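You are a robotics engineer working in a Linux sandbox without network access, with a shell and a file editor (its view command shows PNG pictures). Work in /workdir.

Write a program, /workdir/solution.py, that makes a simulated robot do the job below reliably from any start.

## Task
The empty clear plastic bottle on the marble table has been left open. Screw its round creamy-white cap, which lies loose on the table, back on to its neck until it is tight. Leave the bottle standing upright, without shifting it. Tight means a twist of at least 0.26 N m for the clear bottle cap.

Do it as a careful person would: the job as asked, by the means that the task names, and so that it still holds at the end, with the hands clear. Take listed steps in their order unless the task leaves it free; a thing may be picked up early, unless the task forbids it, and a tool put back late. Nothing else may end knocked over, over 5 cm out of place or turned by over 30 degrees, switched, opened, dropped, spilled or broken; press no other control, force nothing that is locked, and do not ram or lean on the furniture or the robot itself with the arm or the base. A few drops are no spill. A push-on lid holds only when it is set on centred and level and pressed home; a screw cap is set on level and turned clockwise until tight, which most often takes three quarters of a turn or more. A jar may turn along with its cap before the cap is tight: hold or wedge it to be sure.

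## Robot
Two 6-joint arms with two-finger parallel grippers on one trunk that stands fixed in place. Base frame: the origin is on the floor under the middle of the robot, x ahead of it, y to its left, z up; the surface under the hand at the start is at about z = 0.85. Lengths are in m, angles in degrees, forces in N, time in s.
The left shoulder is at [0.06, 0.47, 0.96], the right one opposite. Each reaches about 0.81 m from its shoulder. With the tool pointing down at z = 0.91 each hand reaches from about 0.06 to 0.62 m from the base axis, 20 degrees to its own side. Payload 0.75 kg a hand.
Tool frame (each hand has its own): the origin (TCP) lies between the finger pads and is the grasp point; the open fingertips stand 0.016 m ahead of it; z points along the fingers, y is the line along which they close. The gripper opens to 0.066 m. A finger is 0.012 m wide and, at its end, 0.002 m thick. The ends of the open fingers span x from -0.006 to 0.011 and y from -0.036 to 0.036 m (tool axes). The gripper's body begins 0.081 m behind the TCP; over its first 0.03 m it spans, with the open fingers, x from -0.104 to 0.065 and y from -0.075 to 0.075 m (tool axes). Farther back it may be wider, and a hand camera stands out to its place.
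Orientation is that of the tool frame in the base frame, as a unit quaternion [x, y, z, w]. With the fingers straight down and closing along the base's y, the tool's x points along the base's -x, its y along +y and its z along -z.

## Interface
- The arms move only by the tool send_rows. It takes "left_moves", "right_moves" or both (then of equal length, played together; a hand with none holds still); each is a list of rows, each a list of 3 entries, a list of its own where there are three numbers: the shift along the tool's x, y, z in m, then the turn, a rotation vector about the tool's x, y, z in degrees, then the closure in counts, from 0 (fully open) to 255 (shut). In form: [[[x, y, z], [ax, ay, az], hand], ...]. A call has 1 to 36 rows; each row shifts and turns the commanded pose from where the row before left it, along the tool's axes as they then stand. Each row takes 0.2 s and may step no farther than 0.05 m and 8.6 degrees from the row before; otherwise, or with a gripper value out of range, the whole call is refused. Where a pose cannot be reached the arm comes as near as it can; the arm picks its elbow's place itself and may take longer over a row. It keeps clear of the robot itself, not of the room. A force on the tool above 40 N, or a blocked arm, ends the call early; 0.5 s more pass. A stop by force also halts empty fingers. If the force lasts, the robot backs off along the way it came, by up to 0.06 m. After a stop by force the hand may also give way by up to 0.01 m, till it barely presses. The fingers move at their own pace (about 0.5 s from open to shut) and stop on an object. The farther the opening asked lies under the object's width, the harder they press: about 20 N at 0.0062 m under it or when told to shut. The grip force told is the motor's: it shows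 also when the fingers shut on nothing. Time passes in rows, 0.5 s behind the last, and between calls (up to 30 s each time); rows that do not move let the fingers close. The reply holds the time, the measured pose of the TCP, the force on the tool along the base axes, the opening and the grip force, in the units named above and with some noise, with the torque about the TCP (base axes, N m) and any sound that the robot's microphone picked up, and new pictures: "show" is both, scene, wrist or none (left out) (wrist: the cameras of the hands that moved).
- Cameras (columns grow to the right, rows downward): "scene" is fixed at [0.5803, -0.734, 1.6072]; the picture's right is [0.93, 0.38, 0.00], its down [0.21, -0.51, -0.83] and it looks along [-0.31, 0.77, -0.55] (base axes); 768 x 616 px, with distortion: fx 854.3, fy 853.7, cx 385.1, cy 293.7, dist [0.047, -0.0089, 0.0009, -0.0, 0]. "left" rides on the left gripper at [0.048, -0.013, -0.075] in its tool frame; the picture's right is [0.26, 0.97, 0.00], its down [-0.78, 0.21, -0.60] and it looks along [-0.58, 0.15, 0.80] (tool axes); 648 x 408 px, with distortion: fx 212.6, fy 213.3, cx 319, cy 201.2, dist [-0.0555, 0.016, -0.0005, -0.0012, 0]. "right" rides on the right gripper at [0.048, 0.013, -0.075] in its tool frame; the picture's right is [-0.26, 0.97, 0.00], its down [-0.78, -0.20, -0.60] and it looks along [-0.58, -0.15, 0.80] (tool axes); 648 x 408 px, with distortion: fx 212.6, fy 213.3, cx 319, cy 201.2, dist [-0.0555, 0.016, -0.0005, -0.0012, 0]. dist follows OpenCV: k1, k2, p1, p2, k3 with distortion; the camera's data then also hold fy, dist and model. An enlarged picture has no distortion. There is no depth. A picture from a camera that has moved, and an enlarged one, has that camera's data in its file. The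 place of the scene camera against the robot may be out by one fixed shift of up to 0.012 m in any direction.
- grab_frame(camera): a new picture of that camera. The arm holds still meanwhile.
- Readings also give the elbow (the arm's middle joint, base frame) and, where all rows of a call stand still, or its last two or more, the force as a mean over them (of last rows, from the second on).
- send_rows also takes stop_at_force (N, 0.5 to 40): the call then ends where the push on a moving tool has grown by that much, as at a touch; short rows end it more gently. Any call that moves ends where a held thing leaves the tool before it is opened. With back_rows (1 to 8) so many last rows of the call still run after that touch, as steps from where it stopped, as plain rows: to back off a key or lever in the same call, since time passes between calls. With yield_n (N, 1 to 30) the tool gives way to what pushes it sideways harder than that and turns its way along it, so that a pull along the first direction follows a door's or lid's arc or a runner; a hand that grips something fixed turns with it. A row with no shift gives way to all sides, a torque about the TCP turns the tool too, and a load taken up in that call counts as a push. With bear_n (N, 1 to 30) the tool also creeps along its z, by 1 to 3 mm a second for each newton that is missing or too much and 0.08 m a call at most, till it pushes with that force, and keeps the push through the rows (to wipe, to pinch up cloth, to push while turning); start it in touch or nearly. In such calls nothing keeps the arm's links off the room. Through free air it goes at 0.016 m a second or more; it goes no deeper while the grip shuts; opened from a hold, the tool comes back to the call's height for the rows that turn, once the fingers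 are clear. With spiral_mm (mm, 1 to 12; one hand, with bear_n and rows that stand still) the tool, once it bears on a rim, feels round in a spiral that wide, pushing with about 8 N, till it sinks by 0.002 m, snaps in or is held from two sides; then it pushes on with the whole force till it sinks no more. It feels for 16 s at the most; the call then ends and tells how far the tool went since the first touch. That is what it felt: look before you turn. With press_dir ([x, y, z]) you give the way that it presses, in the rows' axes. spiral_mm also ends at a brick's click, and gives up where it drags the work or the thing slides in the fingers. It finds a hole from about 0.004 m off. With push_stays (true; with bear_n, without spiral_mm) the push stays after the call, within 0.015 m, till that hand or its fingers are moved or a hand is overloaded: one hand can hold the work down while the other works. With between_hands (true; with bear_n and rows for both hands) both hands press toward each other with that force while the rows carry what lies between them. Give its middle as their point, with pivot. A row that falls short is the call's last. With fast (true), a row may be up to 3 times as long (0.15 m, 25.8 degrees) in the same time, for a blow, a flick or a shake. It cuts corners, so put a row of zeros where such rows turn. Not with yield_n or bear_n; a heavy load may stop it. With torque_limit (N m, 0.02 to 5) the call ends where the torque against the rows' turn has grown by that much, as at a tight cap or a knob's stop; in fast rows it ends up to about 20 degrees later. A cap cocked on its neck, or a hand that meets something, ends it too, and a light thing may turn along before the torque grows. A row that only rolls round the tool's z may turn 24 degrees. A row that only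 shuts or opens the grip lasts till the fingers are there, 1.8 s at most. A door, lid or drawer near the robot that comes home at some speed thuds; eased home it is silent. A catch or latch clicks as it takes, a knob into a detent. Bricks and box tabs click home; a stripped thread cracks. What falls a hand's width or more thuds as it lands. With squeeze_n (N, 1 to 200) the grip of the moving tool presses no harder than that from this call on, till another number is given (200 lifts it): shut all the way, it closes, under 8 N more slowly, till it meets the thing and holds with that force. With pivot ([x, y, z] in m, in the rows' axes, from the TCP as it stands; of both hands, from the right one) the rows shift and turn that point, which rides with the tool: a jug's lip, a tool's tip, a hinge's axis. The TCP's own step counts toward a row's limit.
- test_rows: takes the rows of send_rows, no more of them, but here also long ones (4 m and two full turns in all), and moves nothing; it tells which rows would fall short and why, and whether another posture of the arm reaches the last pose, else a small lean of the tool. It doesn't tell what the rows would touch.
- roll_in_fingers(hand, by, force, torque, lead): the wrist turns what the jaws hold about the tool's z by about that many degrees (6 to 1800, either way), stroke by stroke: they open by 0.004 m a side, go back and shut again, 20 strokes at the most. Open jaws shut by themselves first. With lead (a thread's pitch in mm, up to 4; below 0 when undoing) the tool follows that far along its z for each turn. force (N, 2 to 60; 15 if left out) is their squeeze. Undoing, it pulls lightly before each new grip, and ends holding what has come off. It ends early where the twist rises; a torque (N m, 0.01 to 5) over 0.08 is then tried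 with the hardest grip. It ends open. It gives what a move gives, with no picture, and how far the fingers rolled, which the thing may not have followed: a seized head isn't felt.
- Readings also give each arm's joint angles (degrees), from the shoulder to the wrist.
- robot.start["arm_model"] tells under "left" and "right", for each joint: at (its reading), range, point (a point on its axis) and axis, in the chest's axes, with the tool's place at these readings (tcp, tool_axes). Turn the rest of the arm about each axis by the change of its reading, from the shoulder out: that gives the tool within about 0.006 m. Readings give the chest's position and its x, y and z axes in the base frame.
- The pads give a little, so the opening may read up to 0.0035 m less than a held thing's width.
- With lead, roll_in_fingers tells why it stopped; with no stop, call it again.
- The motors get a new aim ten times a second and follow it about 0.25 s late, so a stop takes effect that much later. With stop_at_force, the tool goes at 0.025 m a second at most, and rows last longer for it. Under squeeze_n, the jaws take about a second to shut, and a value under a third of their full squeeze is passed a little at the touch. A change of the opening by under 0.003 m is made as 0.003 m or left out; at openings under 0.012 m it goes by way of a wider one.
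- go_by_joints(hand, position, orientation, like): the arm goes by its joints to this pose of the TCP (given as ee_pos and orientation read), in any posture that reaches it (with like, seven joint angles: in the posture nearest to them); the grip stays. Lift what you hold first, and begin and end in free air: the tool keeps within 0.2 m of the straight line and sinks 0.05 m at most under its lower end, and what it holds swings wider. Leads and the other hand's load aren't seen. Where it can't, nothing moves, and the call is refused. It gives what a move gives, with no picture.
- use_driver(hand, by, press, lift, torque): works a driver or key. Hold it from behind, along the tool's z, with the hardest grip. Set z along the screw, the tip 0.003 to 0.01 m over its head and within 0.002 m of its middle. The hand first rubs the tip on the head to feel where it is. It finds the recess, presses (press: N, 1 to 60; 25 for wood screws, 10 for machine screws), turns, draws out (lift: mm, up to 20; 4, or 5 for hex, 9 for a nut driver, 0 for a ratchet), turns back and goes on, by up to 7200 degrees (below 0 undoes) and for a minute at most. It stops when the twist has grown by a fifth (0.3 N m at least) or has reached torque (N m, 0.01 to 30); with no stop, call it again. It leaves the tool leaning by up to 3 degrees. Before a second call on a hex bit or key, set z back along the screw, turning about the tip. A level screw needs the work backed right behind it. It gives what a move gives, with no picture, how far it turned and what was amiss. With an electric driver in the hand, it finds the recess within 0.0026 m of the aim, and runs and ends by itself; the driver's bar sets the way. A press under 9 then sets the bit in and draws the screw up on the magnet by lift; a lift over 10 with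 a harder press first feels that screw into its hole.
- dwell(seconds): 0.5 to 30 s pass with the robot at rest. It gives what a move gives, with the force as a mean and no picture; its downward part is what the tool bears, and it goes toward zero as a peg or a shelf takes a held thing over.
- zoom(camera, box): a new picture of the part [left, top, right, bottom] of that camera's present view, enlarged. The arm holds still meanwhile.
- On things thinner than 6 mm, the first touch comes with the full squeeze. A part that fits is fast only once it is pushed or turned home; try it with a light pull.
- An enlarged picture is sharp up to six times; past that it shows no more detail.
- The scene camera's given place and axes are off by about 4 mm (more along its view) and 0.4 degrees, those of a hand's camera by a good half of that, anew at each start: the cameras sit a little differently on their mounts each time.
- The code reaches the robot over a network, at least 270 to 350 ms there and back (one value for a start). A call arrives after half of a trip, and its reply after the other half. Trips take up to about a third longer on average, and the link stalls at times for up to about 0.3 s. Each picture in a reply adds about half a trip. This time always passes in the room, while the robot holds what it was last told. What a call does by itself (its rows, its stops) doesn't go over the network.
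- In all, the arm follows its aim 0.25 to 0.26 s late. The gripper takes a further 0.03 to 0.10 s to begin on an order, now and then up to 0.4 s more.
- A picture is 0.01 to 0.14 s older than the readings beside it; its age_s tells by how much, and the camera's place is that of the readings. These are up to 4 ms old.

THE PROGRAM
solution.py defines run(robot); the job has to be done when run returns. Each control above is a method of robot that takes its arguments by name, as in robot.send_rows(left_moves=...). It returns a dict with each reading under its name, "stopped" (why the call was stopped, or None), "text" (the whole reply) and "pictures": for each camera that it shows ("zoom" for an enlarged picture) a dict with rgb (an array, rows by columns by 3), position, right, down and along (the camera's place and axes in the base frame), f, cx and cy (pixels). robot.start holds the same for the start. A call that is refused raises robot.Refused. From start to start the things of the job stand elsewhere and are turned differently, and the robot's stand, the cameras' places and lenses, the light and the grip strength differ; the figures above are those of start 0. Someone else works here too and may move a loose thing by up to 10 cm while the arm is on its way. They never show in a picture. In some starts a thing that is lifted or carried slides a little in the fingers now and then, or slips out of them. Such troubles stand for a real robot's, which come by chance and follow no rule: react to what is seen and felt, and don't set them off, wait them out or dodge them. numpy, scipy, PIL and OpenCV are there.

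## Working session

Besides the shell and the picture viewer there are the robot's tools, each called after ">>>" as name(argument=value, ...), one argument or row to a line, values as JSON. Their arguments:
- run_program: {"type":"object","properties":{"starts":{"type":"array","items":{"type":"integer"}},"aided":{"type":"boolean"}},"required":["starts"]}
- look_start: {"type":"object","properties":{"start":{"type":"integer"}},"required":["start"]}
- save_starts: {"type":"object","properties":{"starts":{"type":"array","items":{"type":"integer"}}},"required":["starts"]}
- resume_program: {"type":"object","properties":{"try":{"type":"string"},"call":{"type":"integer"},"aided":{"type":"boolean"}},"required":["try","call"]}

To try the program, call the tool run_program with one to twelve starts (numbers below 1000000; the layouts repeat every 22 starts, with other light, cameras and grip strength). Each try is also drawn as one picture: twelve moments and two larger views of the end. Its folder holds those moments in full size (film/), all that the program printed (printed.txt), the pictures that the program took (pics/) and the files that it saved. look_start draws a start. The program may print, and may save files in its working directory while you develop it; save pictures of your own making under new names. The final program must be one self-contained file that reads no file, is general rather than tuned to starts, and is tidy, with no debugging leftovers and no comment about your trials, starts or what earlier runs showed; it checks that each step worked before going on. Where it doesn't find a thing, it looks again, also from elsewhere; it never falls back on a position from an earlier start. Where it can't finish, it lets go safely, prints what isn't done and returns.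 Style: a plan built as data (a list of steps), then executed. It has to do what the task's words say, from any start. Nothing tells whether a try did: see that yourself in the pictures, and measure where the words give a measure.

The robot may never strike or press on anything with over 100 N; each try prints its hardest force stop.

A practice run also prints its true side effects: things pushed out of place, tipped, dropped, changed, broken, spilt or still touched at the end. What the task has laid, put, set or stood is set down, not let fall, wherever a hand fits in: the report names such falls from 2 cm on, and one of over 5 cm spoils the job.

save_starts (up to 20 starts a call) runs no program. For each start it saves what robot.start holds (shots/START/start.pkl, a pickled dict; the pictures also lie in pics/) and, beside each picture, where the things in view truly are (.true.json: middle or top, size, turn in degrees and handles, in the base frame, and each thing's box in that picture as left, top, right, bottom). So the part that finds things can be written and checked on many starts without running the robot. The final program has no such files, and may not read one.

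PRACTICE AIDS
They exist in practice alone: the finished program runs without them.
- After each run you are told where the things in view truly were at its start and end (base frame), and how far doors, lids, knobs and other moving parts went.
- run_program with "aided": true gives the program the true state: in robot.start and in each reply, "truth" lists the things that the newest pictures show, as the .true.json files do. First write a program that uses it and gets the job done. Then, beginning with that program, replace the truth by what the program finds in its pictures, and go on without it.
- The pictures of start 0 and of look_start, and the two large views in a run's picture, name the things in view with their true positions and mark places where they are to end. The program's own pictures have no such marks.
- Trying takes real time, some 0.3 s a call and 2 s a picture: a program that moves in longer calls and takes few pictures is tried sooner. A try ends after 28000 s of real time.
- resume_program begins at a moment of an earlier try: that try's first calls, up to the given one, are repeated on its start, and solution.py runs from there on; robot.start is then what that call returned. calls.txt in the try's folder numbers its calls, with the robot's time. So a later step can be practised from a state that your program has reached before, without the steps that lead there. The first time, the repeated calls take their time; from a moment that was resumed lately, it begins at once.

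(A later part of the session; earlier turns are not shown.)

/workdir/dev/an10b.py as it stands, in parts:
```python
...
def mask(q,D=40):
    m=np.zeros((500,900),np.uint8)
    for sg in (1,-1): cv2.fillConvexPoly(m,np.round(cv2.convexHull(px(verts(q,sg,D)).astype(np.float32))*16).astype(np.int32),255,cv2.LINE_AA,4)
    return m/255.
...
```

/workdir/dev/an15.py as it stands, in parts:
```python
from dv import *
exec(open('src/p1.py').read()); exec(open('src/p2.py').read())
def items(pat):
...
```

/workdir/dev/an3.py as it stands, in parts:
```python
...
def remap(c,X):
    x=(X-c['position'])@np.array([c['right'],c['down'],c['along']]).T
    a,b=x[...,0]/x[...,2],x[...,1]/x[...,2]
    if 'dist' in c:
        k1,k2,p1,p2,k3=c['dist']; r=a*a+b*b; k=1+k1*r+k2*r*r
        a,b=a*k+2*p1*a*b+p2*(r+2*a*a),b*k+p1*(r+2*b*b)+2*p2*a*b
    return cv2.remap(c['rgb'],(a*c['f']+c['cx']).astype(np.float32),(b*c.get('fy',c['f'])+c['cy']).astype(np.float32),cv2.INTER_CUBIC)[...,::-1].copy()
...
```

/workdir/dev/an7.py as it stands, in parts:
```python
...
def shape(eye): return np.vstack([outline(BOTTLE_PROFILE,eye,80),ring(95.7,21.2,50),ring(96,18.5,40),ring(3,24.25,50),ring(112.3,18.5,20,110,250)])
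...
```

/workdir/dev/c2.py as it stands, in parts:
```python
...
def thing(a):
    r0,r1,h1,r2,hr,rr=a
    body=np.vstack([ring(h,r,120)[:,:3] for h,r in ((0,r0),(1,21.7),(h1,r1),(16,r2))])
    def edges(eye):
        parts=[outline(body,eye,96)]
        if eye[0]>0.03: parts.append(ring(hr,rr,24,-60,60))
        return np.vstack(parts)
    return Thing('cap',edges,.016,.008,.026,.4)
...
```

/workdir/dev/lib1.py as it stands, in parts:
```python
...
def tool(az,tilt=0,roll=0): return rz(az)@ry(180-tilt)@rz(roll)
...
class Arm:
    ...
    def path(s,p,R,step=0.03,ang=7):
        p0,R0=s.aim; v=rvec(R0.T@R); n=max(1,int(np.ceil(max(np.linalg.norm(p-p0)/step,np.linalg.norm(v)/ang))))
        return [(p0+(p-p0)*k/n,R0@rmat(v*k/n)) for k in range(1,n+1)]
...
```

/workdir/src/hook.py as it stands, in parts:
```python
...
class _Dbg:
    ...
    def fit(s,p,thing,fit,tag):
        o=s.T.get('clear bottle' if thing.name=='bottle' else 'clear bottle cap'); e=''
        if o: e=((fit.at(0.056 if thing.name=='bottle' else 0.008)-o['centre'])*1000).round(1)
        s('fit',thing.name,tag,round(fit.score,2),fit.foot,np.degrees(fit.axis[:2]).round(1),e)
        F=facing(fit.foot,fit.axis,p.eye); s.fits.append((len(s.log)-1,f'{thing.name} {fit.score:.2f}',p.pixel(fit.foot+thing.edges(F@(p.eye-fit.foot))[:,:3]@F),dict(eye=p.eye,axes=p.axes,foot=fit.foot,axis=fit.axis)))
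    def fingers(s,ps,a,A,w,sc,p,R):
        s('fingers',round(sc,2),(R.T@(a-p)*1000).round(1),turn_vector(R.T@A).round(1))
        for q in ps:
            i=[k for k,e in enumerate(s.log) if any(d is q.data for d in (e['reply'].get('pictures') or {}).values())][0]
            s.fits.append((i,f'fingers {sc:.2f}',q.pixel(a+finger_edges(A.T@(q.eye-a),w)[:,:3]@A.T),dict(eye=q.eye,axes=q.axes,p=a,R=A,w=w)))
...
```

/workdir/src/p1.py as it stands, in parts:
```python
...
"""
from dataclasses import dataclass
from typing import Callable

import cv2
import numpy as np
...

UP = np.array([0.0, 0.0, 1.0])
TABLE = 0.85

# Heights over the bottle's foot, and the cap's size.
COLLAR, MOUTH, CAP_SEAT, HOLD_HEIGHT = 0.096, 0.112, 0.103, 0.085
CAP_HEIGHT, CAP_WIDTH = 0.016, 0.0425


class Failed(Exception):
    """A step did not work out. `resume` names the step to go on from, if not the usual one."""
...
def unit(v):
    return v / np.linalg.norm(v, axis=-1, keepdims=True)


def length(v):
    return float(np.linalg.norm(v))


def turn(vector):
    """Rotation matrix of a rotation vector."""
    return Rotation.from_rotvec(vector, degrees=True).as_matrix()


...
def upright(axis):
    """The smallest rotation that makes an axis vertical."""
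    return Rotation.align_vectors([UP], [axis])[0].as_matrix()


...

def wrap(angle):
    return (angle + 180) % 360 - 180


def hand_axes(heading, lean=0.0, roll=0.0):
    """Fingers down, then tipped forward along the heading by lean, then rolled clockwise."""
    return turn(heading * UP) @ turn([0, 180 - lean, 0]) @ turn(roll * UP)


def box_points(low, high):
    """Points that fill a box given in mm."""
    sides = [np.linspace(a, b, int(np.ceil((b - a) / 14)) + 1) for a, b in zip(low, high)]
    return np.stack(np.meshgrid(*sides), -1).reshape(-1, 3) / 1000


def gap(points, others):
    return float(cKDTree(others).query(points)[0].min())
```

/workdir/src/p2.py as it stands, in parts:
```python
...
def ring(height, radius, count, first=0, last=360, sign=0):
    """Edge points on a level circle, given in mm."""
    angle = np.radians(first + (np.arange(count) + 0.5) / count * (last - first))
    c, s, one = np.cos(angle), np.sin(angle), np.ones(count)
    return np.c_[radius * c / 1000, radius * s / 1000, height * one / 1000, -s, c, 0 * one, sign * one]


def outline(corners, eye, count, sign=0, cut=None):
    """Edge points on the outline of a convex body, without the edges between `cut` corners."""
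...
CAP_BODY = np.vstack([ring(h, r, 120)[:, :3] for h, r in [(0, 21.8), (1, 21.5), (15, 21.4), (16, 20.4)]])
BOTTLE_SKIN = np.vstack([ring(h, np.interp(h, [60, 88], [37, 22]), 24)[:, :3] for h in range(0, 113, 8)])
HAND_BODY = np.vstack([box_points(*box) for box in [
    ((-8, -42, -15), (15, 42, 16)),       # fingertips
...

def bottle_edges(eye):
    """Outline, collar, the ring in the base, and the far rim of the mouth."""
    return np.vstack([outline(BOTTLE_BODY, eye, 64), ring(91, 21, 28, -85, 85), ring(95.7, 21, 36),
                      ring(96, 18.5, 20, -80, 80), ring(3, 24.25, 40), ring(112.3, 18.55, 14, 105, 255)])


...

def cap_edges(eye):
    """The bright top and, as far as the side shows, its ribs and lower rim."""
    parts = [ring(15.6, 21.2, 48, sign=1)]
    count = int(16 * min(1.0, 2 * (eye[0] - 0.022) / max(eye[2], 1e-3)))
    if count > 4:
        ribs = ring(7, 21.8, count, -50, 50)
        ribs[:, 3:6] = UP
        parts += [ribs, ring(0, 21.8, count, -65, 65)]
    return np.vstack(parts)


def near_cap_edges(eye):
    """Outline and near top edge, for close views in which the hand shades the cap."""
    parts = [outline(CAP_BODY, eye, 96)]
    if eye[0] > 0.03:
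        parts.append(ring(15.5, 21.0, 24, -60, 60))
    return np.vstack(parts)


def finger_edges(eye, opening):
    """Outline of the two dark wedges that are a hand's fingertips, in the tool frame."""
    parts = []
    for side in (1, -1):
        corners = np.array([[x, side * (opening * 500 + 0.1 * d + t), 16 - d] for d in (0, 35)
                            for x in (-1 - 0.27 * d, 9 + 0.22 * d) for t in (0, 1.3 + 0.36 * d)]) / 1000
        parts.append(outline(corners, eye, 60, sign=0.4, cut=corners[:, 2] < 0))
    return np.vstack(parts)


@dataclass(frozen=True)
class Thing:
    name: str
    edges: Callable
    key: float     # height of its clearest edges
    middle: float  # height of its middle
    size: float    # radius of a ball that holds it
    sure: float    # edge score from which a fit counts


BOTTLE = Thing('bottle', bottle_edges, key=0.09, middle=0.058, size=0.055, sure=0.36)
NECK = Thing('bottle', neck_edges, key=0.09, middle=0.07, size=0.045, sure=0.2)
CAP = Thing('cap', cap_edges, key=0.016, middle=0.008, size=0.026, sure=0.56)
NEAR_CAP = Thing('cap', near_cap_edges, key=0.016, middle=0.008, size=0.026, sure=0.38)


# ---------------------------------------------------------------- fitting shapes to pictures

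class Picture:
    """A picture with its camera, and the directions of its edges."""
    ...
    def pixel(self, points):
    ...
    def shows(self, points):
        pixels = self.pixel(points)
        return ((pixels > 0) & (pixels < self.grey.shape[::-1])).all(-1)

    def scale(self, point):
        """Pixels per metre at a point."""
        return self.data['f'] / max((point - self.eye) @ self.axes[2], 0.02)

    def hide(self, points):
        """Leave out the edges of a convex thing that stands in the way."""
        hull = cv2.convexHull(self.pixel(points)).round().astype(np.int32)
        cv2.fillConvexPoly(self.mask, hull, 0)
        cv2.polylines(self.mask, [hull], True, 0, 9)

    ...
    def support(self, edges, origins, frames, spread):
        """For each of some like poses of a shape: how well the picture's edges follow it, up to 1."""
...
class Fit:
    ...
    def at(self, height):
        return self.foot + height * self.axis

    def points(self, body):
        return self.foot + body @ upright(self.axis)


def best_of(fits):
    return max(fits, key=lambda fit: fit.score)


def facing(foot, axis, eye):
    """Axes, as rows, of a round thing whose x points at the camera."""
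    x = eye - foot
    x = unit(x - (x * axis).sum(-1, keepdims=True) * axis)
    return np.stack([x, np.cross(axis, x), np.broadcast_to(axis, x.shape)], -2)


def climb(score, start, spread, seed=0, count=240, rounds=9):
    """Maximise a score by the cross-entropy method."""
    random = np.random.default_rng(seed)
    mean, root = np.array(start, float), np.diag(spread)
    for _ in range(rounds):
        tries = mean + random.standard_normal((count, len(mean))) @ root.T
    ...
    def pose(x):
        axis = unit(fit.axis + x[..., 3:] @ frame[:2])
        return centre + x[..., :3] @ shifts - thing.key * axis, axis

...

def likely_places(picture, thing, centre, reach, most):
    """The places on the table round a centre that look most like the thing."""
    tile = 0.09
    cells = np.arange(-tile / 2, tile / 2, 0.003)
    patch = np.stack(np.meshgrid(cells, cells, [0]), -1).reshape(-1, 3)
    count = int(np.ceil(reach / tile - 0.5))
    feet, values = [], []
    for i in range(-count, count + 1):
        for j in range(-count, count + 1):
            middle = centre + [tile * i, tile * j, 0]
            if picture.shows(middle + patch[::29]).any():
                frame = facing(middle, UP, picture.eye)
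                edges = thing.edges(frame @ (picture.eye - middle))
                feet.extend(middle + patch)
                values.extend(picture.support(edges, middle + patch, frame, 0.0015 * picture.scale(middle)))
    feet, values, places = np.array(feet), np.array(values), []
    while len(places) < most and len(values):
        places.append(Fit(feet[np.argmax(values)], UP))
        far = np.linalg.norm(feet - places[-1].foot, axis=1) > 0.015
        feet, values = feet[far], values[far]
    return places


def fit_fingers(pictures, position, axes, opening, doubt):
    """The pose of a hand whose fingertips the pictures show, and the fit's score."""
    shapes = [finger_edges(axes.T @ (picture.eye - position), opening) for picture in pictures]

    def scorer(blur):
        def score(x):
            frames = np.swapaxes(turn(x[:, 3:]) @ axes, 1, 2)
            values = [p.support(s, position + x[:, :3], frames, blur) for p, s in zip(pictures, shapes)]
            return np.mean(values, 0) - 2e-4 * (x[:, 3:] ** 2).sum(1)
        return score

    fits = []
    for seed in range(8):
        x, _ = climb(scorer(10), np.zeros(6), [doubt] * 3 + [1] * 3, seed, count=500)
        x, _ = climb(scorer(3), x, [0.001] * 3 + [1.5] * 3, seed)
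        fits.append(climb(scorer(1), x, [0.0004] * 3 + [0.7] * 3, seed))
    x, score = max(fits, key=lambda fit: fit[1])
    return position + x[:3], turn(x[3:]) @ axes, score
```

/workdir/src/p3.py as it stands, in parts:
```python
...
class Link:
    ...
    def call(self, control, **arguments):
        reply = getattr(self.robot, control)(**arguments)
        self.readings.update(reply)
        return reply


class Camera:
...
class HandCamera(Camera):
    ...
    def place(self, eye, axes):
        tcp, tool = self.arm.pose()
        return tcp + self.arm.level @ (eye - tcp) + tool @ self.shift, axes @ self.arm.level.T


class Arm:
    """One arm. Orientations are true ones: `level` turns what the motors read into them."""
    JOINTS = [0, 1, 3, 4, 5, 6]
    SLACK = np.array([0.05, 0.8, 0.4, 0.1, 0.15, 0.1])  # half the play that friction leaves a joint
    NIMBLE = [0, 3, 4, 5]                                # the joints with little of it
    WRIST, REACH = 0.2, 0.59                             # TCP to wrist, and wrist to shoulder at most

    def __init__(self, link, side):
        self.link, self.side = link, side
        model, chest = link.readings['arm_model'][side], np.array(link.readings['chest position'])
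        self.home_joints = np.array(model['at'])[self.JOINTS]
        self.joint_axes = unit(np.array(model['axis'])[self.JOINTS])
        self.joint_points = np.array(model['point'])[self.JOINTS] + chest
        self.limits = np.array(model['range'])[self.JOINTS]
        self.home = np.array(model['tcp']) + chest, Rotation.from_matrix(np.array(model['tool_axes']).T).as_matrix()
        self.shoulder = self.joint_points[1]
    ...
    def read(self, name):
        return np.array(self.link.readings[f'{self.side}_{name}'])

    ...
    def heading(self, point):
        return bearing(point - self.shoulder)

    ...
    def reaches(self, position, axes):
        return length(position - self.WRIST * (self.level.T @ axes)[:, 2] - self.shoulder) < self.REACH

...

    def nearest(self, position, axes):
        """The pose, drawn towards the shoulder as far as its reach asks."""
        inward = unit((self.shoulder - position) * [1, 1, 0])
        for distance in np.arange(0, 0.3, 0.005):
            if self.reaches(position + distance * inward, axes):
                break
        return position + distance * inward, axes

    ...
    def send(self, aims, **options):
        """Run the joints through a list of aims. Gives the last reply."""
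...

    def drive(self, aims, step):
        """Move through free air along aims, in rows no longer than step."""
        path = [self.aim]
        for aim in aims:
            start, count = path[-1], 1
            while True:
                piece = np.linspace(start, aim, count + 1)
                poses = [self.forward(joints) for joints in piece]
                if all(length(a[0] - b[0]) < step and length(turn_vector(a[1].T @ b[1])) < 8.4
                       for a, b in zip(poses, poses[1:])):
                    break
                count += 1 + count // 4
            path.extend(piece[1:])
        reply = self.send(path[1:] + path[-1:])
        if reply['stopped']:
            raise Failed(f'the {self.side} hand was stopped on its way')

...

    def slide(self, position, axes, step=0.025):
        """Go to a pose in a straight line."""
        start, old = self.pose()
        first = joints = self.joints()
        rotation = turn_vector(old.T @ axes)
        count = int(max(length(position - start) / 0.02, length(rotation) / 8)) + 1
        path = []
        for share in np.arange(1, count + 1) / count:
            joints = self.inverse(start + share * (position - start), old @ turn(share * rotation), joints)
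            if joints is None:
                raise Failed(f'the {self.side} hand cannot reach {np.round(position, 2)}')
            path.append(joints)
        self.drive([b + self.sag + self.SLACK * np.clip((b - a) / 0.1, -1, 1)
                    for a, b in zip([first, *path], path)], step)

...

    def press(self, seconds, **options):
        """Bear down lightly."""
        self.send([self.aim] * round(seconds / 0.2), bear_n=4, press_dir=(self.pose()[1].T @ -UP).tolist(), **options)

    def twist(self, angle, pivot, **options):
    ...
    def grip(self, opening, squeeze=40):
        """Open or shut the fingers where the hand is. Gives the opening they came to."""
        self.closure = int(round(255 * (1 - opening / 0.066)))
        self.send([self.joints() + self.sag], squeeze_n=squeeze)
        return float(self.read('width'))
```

View /workdir/view/a.png

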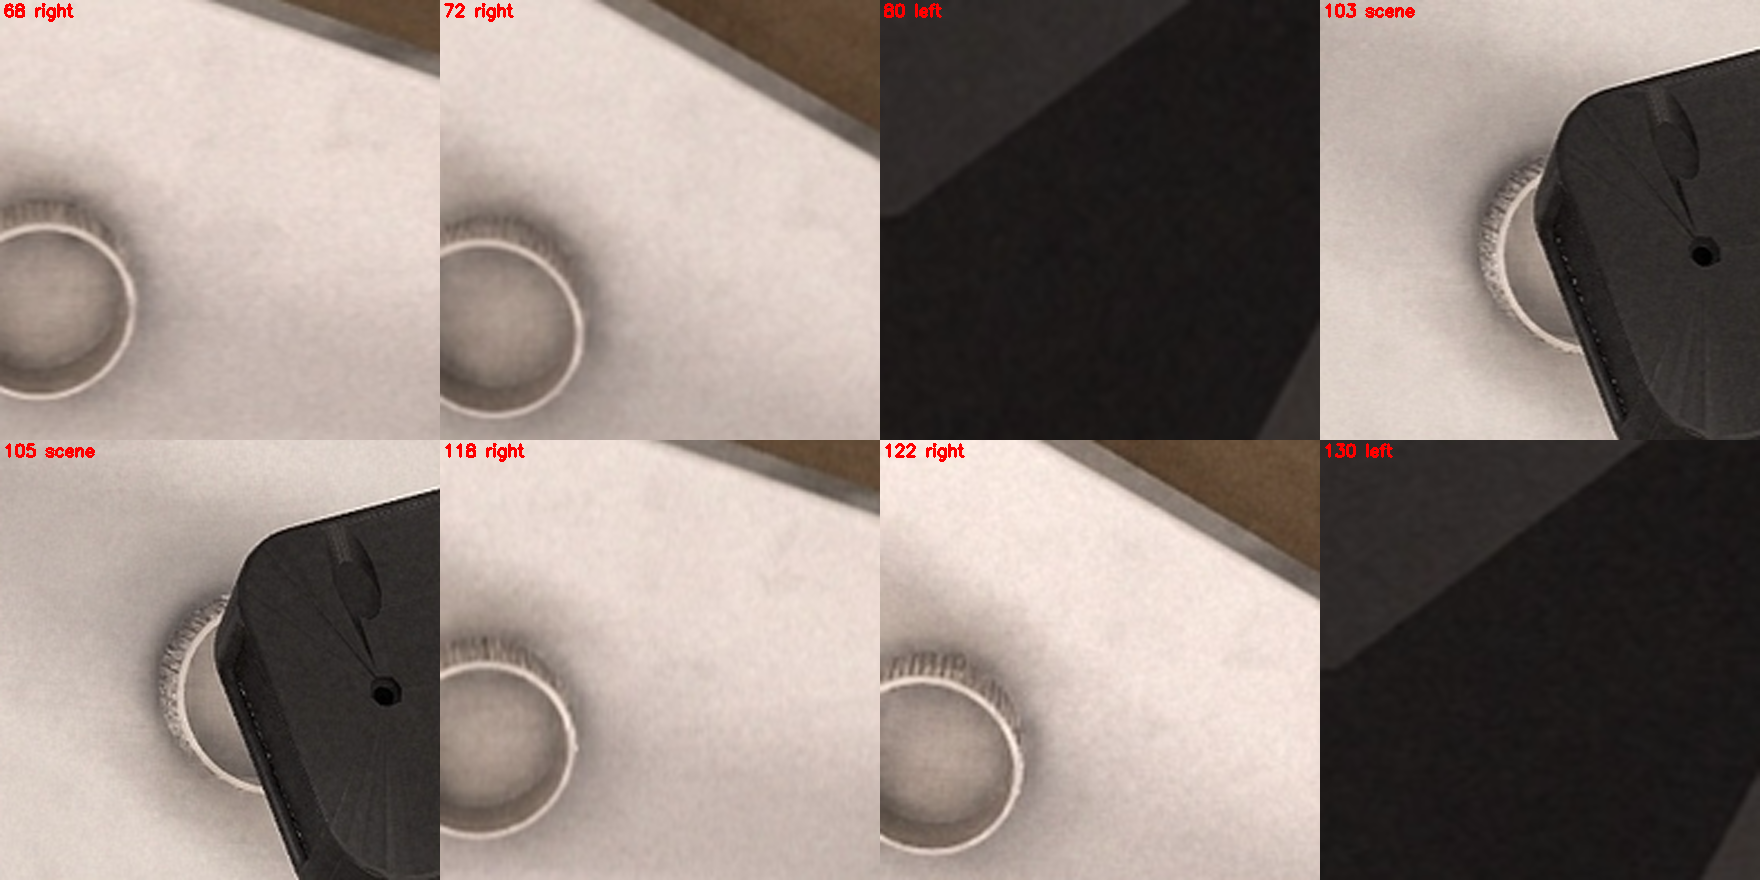

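```bash
cd /workdir; mkdir -p dev/v29; cp src/p*.py dev/v29/; python - <<'E'
def sub(p,a,b,n=1):
    assert p.count(a)>=1,a
    return p.replace(a,b) if n==0 else p.replace(a,b,n)
def between(p,a,b,new):
    i=p.index(a); j=p.index(b,i); return p[:i]+new+p[j:]

p=open('src/p1.py').read()
p=sub(p,"from dataclasses import dataclass\n","from dataclasses import dataclass\nfrom functools import cached_property\nfrom itertools import combinations, product\n")
p=sub(p,"UP = np.array([0.0, 0.0, 1.0])\n","UP, FLAT = np.array([0.0, 0.0, 1.0]), np.array([1.0, 1.0, 0.0])\n")
p=sub(p,"""COLLAR, MOUTH, CAP_SEAT, HOLD_HEIGHT = 0.096, 0.112, 0.103, 0.085
CAP_HEIGHT, CAP_WIDTH = 0.016, 0.0425
""","""HOLD_HEIGHT, CAP_SEAT, MOUTH = 0.085, 0.103, 0.112
CAP_HEIGHT, CAP_WIDTH = 0.016, 0.0425
CAP_MIDDLE = CAP_HEIGHT / 2

# Openings of the fingers.
OPEN, AJAR, SHUT = 0.066, 0.057, 0.0
""")
p=sub(p,'''def wrap(angle):''','''def direction(heading):
    return turn(heading * UP)[:, 0]


def wrap(angle):''')
p=between(p,"def gap(points","\0" if 0 else "def gap(points","")
p=p[:p.index("def gap(points")]+'''def gap(tree, points):
    """The least distance from some points to those of a k-d tree, up to 0.1 m."""
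    return min(float(tree.query(points, distance_upper_bound=0.1)[0].min()), 0.1)


'''
open('src/p1.py','w').write(p)

p=open('src/p2.py').read()
p=between(p,"HAND_BODY = np.vstack","def bottle_edges",'''PALM = np.vstack([box_points(*box) for box in [
    ((-22, -75, -104), (22, 75, -78)),    # rail
    ((-32, -33, -230), (32, 33, -78)),    # motor and wrist
    ((32, -22, -95), (66, 22, -70)),      # camera
    ((-108, -24, -135), (-32, 24, -81)),  # mount on the other side
]])


def finger_points(opening, side, depths):
    """Points on a finger's cross-sections so many mm behind its tip, in the tool frame."""
    return np.array([[x, side * (opening * 500 + 0.1 * taper + thick), 16 - depth]
                     for depth, taper in zip(depths, np.minimum(depths, 55))
                     for x in (-1 - 0.27 * taper, 4, 9 + 0.22 * taper) for thick in (0, 1.3 + 0.36 * taper)]) / 1000


def hand_body(opening):
    return np.vstack([PALM] + [finger_points(opening, side, range(0, 95, 9)) for side in (1, -1)])


OPEN_HAND, SHUT_HAND = hand_body(OPEN), hand_body(SHUT)


''')
p=between(p,"def cap_edges","def finger_edges",'''def cap_edges(eye):
    """The bright top or the bright rim round the hollow and, as far as the side shows, its ribs and far end."""
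    above = eye[2] - CAP_MIDDLE
    if above > 0:
        parts, far_end = [ring(15.6, 21.2, 48, sign=1)], (0, 21.8)
    else:
        parts, far_end = [ring(0, 21.8, 20, sign=-1), ring(0, 19.8, 28, sign=1)], (15, 21.4)
        for part in parts:
            part[:, 3:6] *= -1
            part[:, 6] *= -1
    count = int(16 * min(1.0, 2 * (eye[0] - 0.022) / max(abs(above), 1e-3)))
    if count > 4:
        ribs = ring(7, 21.8, count, -50, 50)
        ribs[:, 3:6] = UP
        parts += [ribs, ring(*far_end, count, -65, 65)]
    return np.vstack(parts)


def near_cap_edges(eye):
    """Outline and the near edge of the end that shows, for close views in which the hand shades the cap."""
    parts = [outline(CAP_BODY, eye, 96)]
    if eye[0] > 0.03:
        parts.append(ring(15.5, 21.0, 24, -60, 60) if eye[2] > CAP_MIDDLE else ring(0, 21.8, 24, -60, 60))
    return np.vstack(parts)


''')
p=sub(p,'''        parts, far_end = [ring(0, 21.8, 20, sign=-1), ring(0, 19.8, 28, sign=1)], (15, 21.4)
        for part in parts:
            part[:, 3:6] *= -1
            part[:, 6] *= -1
''','''        parts, far_end = [ring(0, 21.8, 20, sign=1), ring(0, 19.8, 28, sign=-1)], (15, 21.4)
        for part in parts:
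            part[:, 3:6] *= -1
''')
p=between(p,"    parts = []\n    for side in (1, -1):","\n\n@dataclass(frozen=True)\nclass Thing",'''    fingers = [finger_points(opening, side, (0, 35)) for side in (1, -1)]
    return np.vstack([outline(corners, eye, 60, sign=0.4, cut=corners[:, 2] < 0) for corners in fingers])
''')
p=between(p,"@dataclass(frozen=True)\nclass Thing","# ---------------------------------------------------------------- fitting",'''@dataclass(frozen=True)
class Thing:
    name: str
    edges: Callable
    key: float           # height of its clearest edges
    middle: float        # height of its middle
    size: float          # radius of a ball that holds it
    sure: float          # edge score from which a fit counts
    lies: tuple = (UP,)  # the ways its axis may point when it rests on the table


BOTTLE = Thing('bottle', bottle_edges, key=0.09, middle=0.058, size=0.055, sure=0.36)
NECK = Thing('bottle', neck_edges, key=0.09, middle=0.07, size=0.045, sure=0.2)
CAP = Thing('cap', cap_edges, key=CAP_HEIGHT, middle=CAP_MIDDLE, size=0.026, sure=0.56,
            lies=(UP, -UP, *map(direction, range(0, 360, 20))))
NEAR_CAP = Thing('cap', near_cap_edges, key=CAP_HEIGHT, middle=CAP_MIDDLE, size=0.026, sure=0.38)


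''')
p=sub(p,'''    def points(self, body):
        return self.foot + body @ upright(self.axis)
''','''    def points(self, body):
        return self.foot + body @ upright(self.axis)

    def lies_flat(self):
        return abs(self.axis[2]) > 0.7

    def settled(self):
        """This pose of the cap with its axis set right: up, down or level."""
        axis = np.sign(self.axis[2]) * UP if self.lies_flat() else unit(self.axis * FLAT)
        return Fit(self.at(CAP_MIDDLE) - CAP_MIDDLE * axis, axis)

    def ground(self):
        """The point under the cap's middle, level with its lowest one."""
        return self.at(CAP_MIDDLE) - (CAP_MIDDLE * abs(self.axis[2]) + CAP_WIDTH / 2 * length(self.axis[:2])) * UP


def resting(place, axis):
    """The pose of a thing that rests on a place; only the cap's axis may point elsewhere than up."""
    return Fit(place - Fit(np.zeros(3), axis).ground(), axis)
''')
p=between(p,"def likely_places","def fit_fingers",'''def likely_poses(picture, thing, centre, reach, most):
    """The poses on the table round a centre that look most like the thing."""
    tile = 0.09
    cells = np.arange(-tile / 2, tile / 2, 0.003)
    patch = np.stack(np.meshgrid(cells, cells, [0]), -1).reshape(-1, 3)
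    count = int(np.ceil(reach / tile - 0.5))
    fits = []
    for i, j, axis in product(range(-count, count + 1), range(-count, count + 1), thing.lies):
        middle = resting(centre + [tile * i, tile * j, 0], axis).foot
        if picture.shows(middle + patch[::29]).any():
            frame = facing(middle, axis, picture.eye)
            edges = thing.edges(frame @ (picture.eye - middle))
            values = picture.support(edges, middle + patch, frame, 0.0015 * picture.scale(middle))
            for _ in range(3):
                best = np.argmax(values)
                fits.append(Fit(middle + patch[best], axis, values[best]))
                values[np.linalg.norm(patch - patch[best], axis=1) < 0.015] = -1
    return sorted(fits, key=lambda fit: -fit.score)[:most]


''')
p+='''class TableMap:
    """The parts of the table that have been seen bare: it is white, and the things on it are darker or coloured."""

    def __init__(self):
        xs, ys = np.arange(0.1, 0.8, 0.01), np.arange(-0.6, 0.6, 0.01)
        self.cells = np.stack(np.meshgrid(xs, ys, [TABLE]), -1).reshape(-1, 3)
        self.bare = np.zeros(len(self.cells), bool)

    def add(self, picture):
        rays = self.cells - picture.eye
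        seen = picture.shows(self.cells) & (np.hypot(*rays[:, :2].T) < -1.4 * rays[:, 2])
        if seen.any():
            columns, rows = picture.pixel(self.cells[seen]).astype(int).T
            white = cv2.medianBlur(np.ascontiguousarray(picture.data['rgb'].min(2)), 5)[rows, columns]
            self.bare[seen] |= white > 0.6 * np.percentile(white, 90)

    def clutter(self, cap):
        """A k-d tree of the (x, y) that may be taken up by something other than the cap."""
        others = np.linalg.norm(self.cells - cap.ground(), axis=1) > 0.045
        return cKDTree(self.cells[~self.bare & others, :2])


'''
open('src/p2.py','w').write(p)

p=open('src/p3.py').read()
p=sub(p,'''        reply = getattr(self.robot, control)(**arguments)
''','''        try:
            reply = getattr(self.robot, control)(**arguments)
        except self.robot.Refused as refusal:
            raise Failed(f'the robot refused: {refusal}') from refusal
''')
p=sub(p,'''axes @ self.arm.level.T

''','''axes @ self.arm.level.T

    @cached_property
    def window(self):
        """A picture in the tool frame whose mask leaves out its border and the open fingers."""
        frame, (tcp, tool) = self.frame(), self.arm.pose()
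        window = Picture(frame.data, tool.T @ (frame.eye - tcp), frame.axes @ tool)
        cv2.rectangle(window.mask, (0, 0), window.mask.shape[::-1], 0, 30)
        for side in (1, -1):
            window.hide(finger_points(OPEN, side, (0, 55, 70)))
        return window

    def share_seen(self, points, position, axes):
        """The share of some points that would be in view with the open hand at a pose."""
        pixels = self.window.pixel((points - position) @ axes)
        return float(cv2.remap(self.window.mask, pixels[None], None, cv2.INTER_NEAREST).mean())

''')
p=sub(p,"* [1, 1, 0]","* FLAT",0)
p=sub(p,"HAND_BODY","OPEN_HAND",0)
p=sub(p,"    def drive(self, aims, step):\n        \"\"\"Move through free air along aims, in rows no longer than step.\"\"\"","    def drive(self, aims, step, **options):\n        \"\"\"Move along aims, in rows no longer than step.\"\"\"")
p=sub(p,"reply = self.send(path[1:] + path[-1:])","reply = self.send(path[1:] + path[-1:], **options)")
p=sub(p,"def slide(self, position, axes, step=0.025):","def slide(self, position, axes, step=0.025, **options):")
p=sub(p,"for a, b in zip([first, *path], path)], step)","for a, b in zip([first, *path], path)], step, **options)")
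p=sub(p,'''    def press(self, seconds, **options):
        """Bear down lightly."""
        self.send([self.aim] * round(seconds / 0.2), bear_n=4, press_dir=(self.pose()[1].T @ -UP).tolist(), **options)
''','''    def lightly_down(self):
        """The options of a move that bears down lightly."""
        return dict(bear_n=4, press_dir=(self.pose()[1].T @ -UP).tolist())

    def press(self, seconds, **options):
        self.send([self.aim] * round(seconds / 0.2), **self.lightly_down(), **options)
''')
p=sub(p,"opening / 0.066","opening / OPEN")
p=sub(p,'''    def nearest(self, position, axes):''','''    def facing_down_on(self, point, distance):
        """The steepest pose in which the hand points at a point from a distance."""
        for lean in range(0, 80, 2):
            axes = hand_axes(self.heading(point), lean)
            if self.reaches(point - distance * axes[:, 2], axes):
                break
        return point - distance * axes[:, 2], axes

    def nearest(self, position, axes):''')
open('src/p3.py','w').write(p)
E
grep -n "ring(15.6" -B3 -A8 src/p2.py | head -30
```

```text
70-    """The bright top or the bright rim round the hollow and, as far as the side shows, its ribs and far end."""
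71-    above = eye[2] - CAP_MIDDLE
72-    if above > 0:
73:        parts, far_end = [ring(15.6, 21.2, 48, sign=1)], (0, 21.8)
74-    else:
75-        parts, far_end = [ring(0, 21.8, 20, sign=1), ring(0, 19.8, 28, sign=-1)], (15, 21.4)
76-        for part in parts:
77-            part[:, 3:6] *= -1
78-    count = int(16 * min(1.0, 2 * (eye[0] - 0.022) / max(abs(above), 1e-3)))
79-    if count > 4:
80-        ribs = ring(7, 21.8, count, -50, 50)
81-        ribs[:, 3:6] = UP
```

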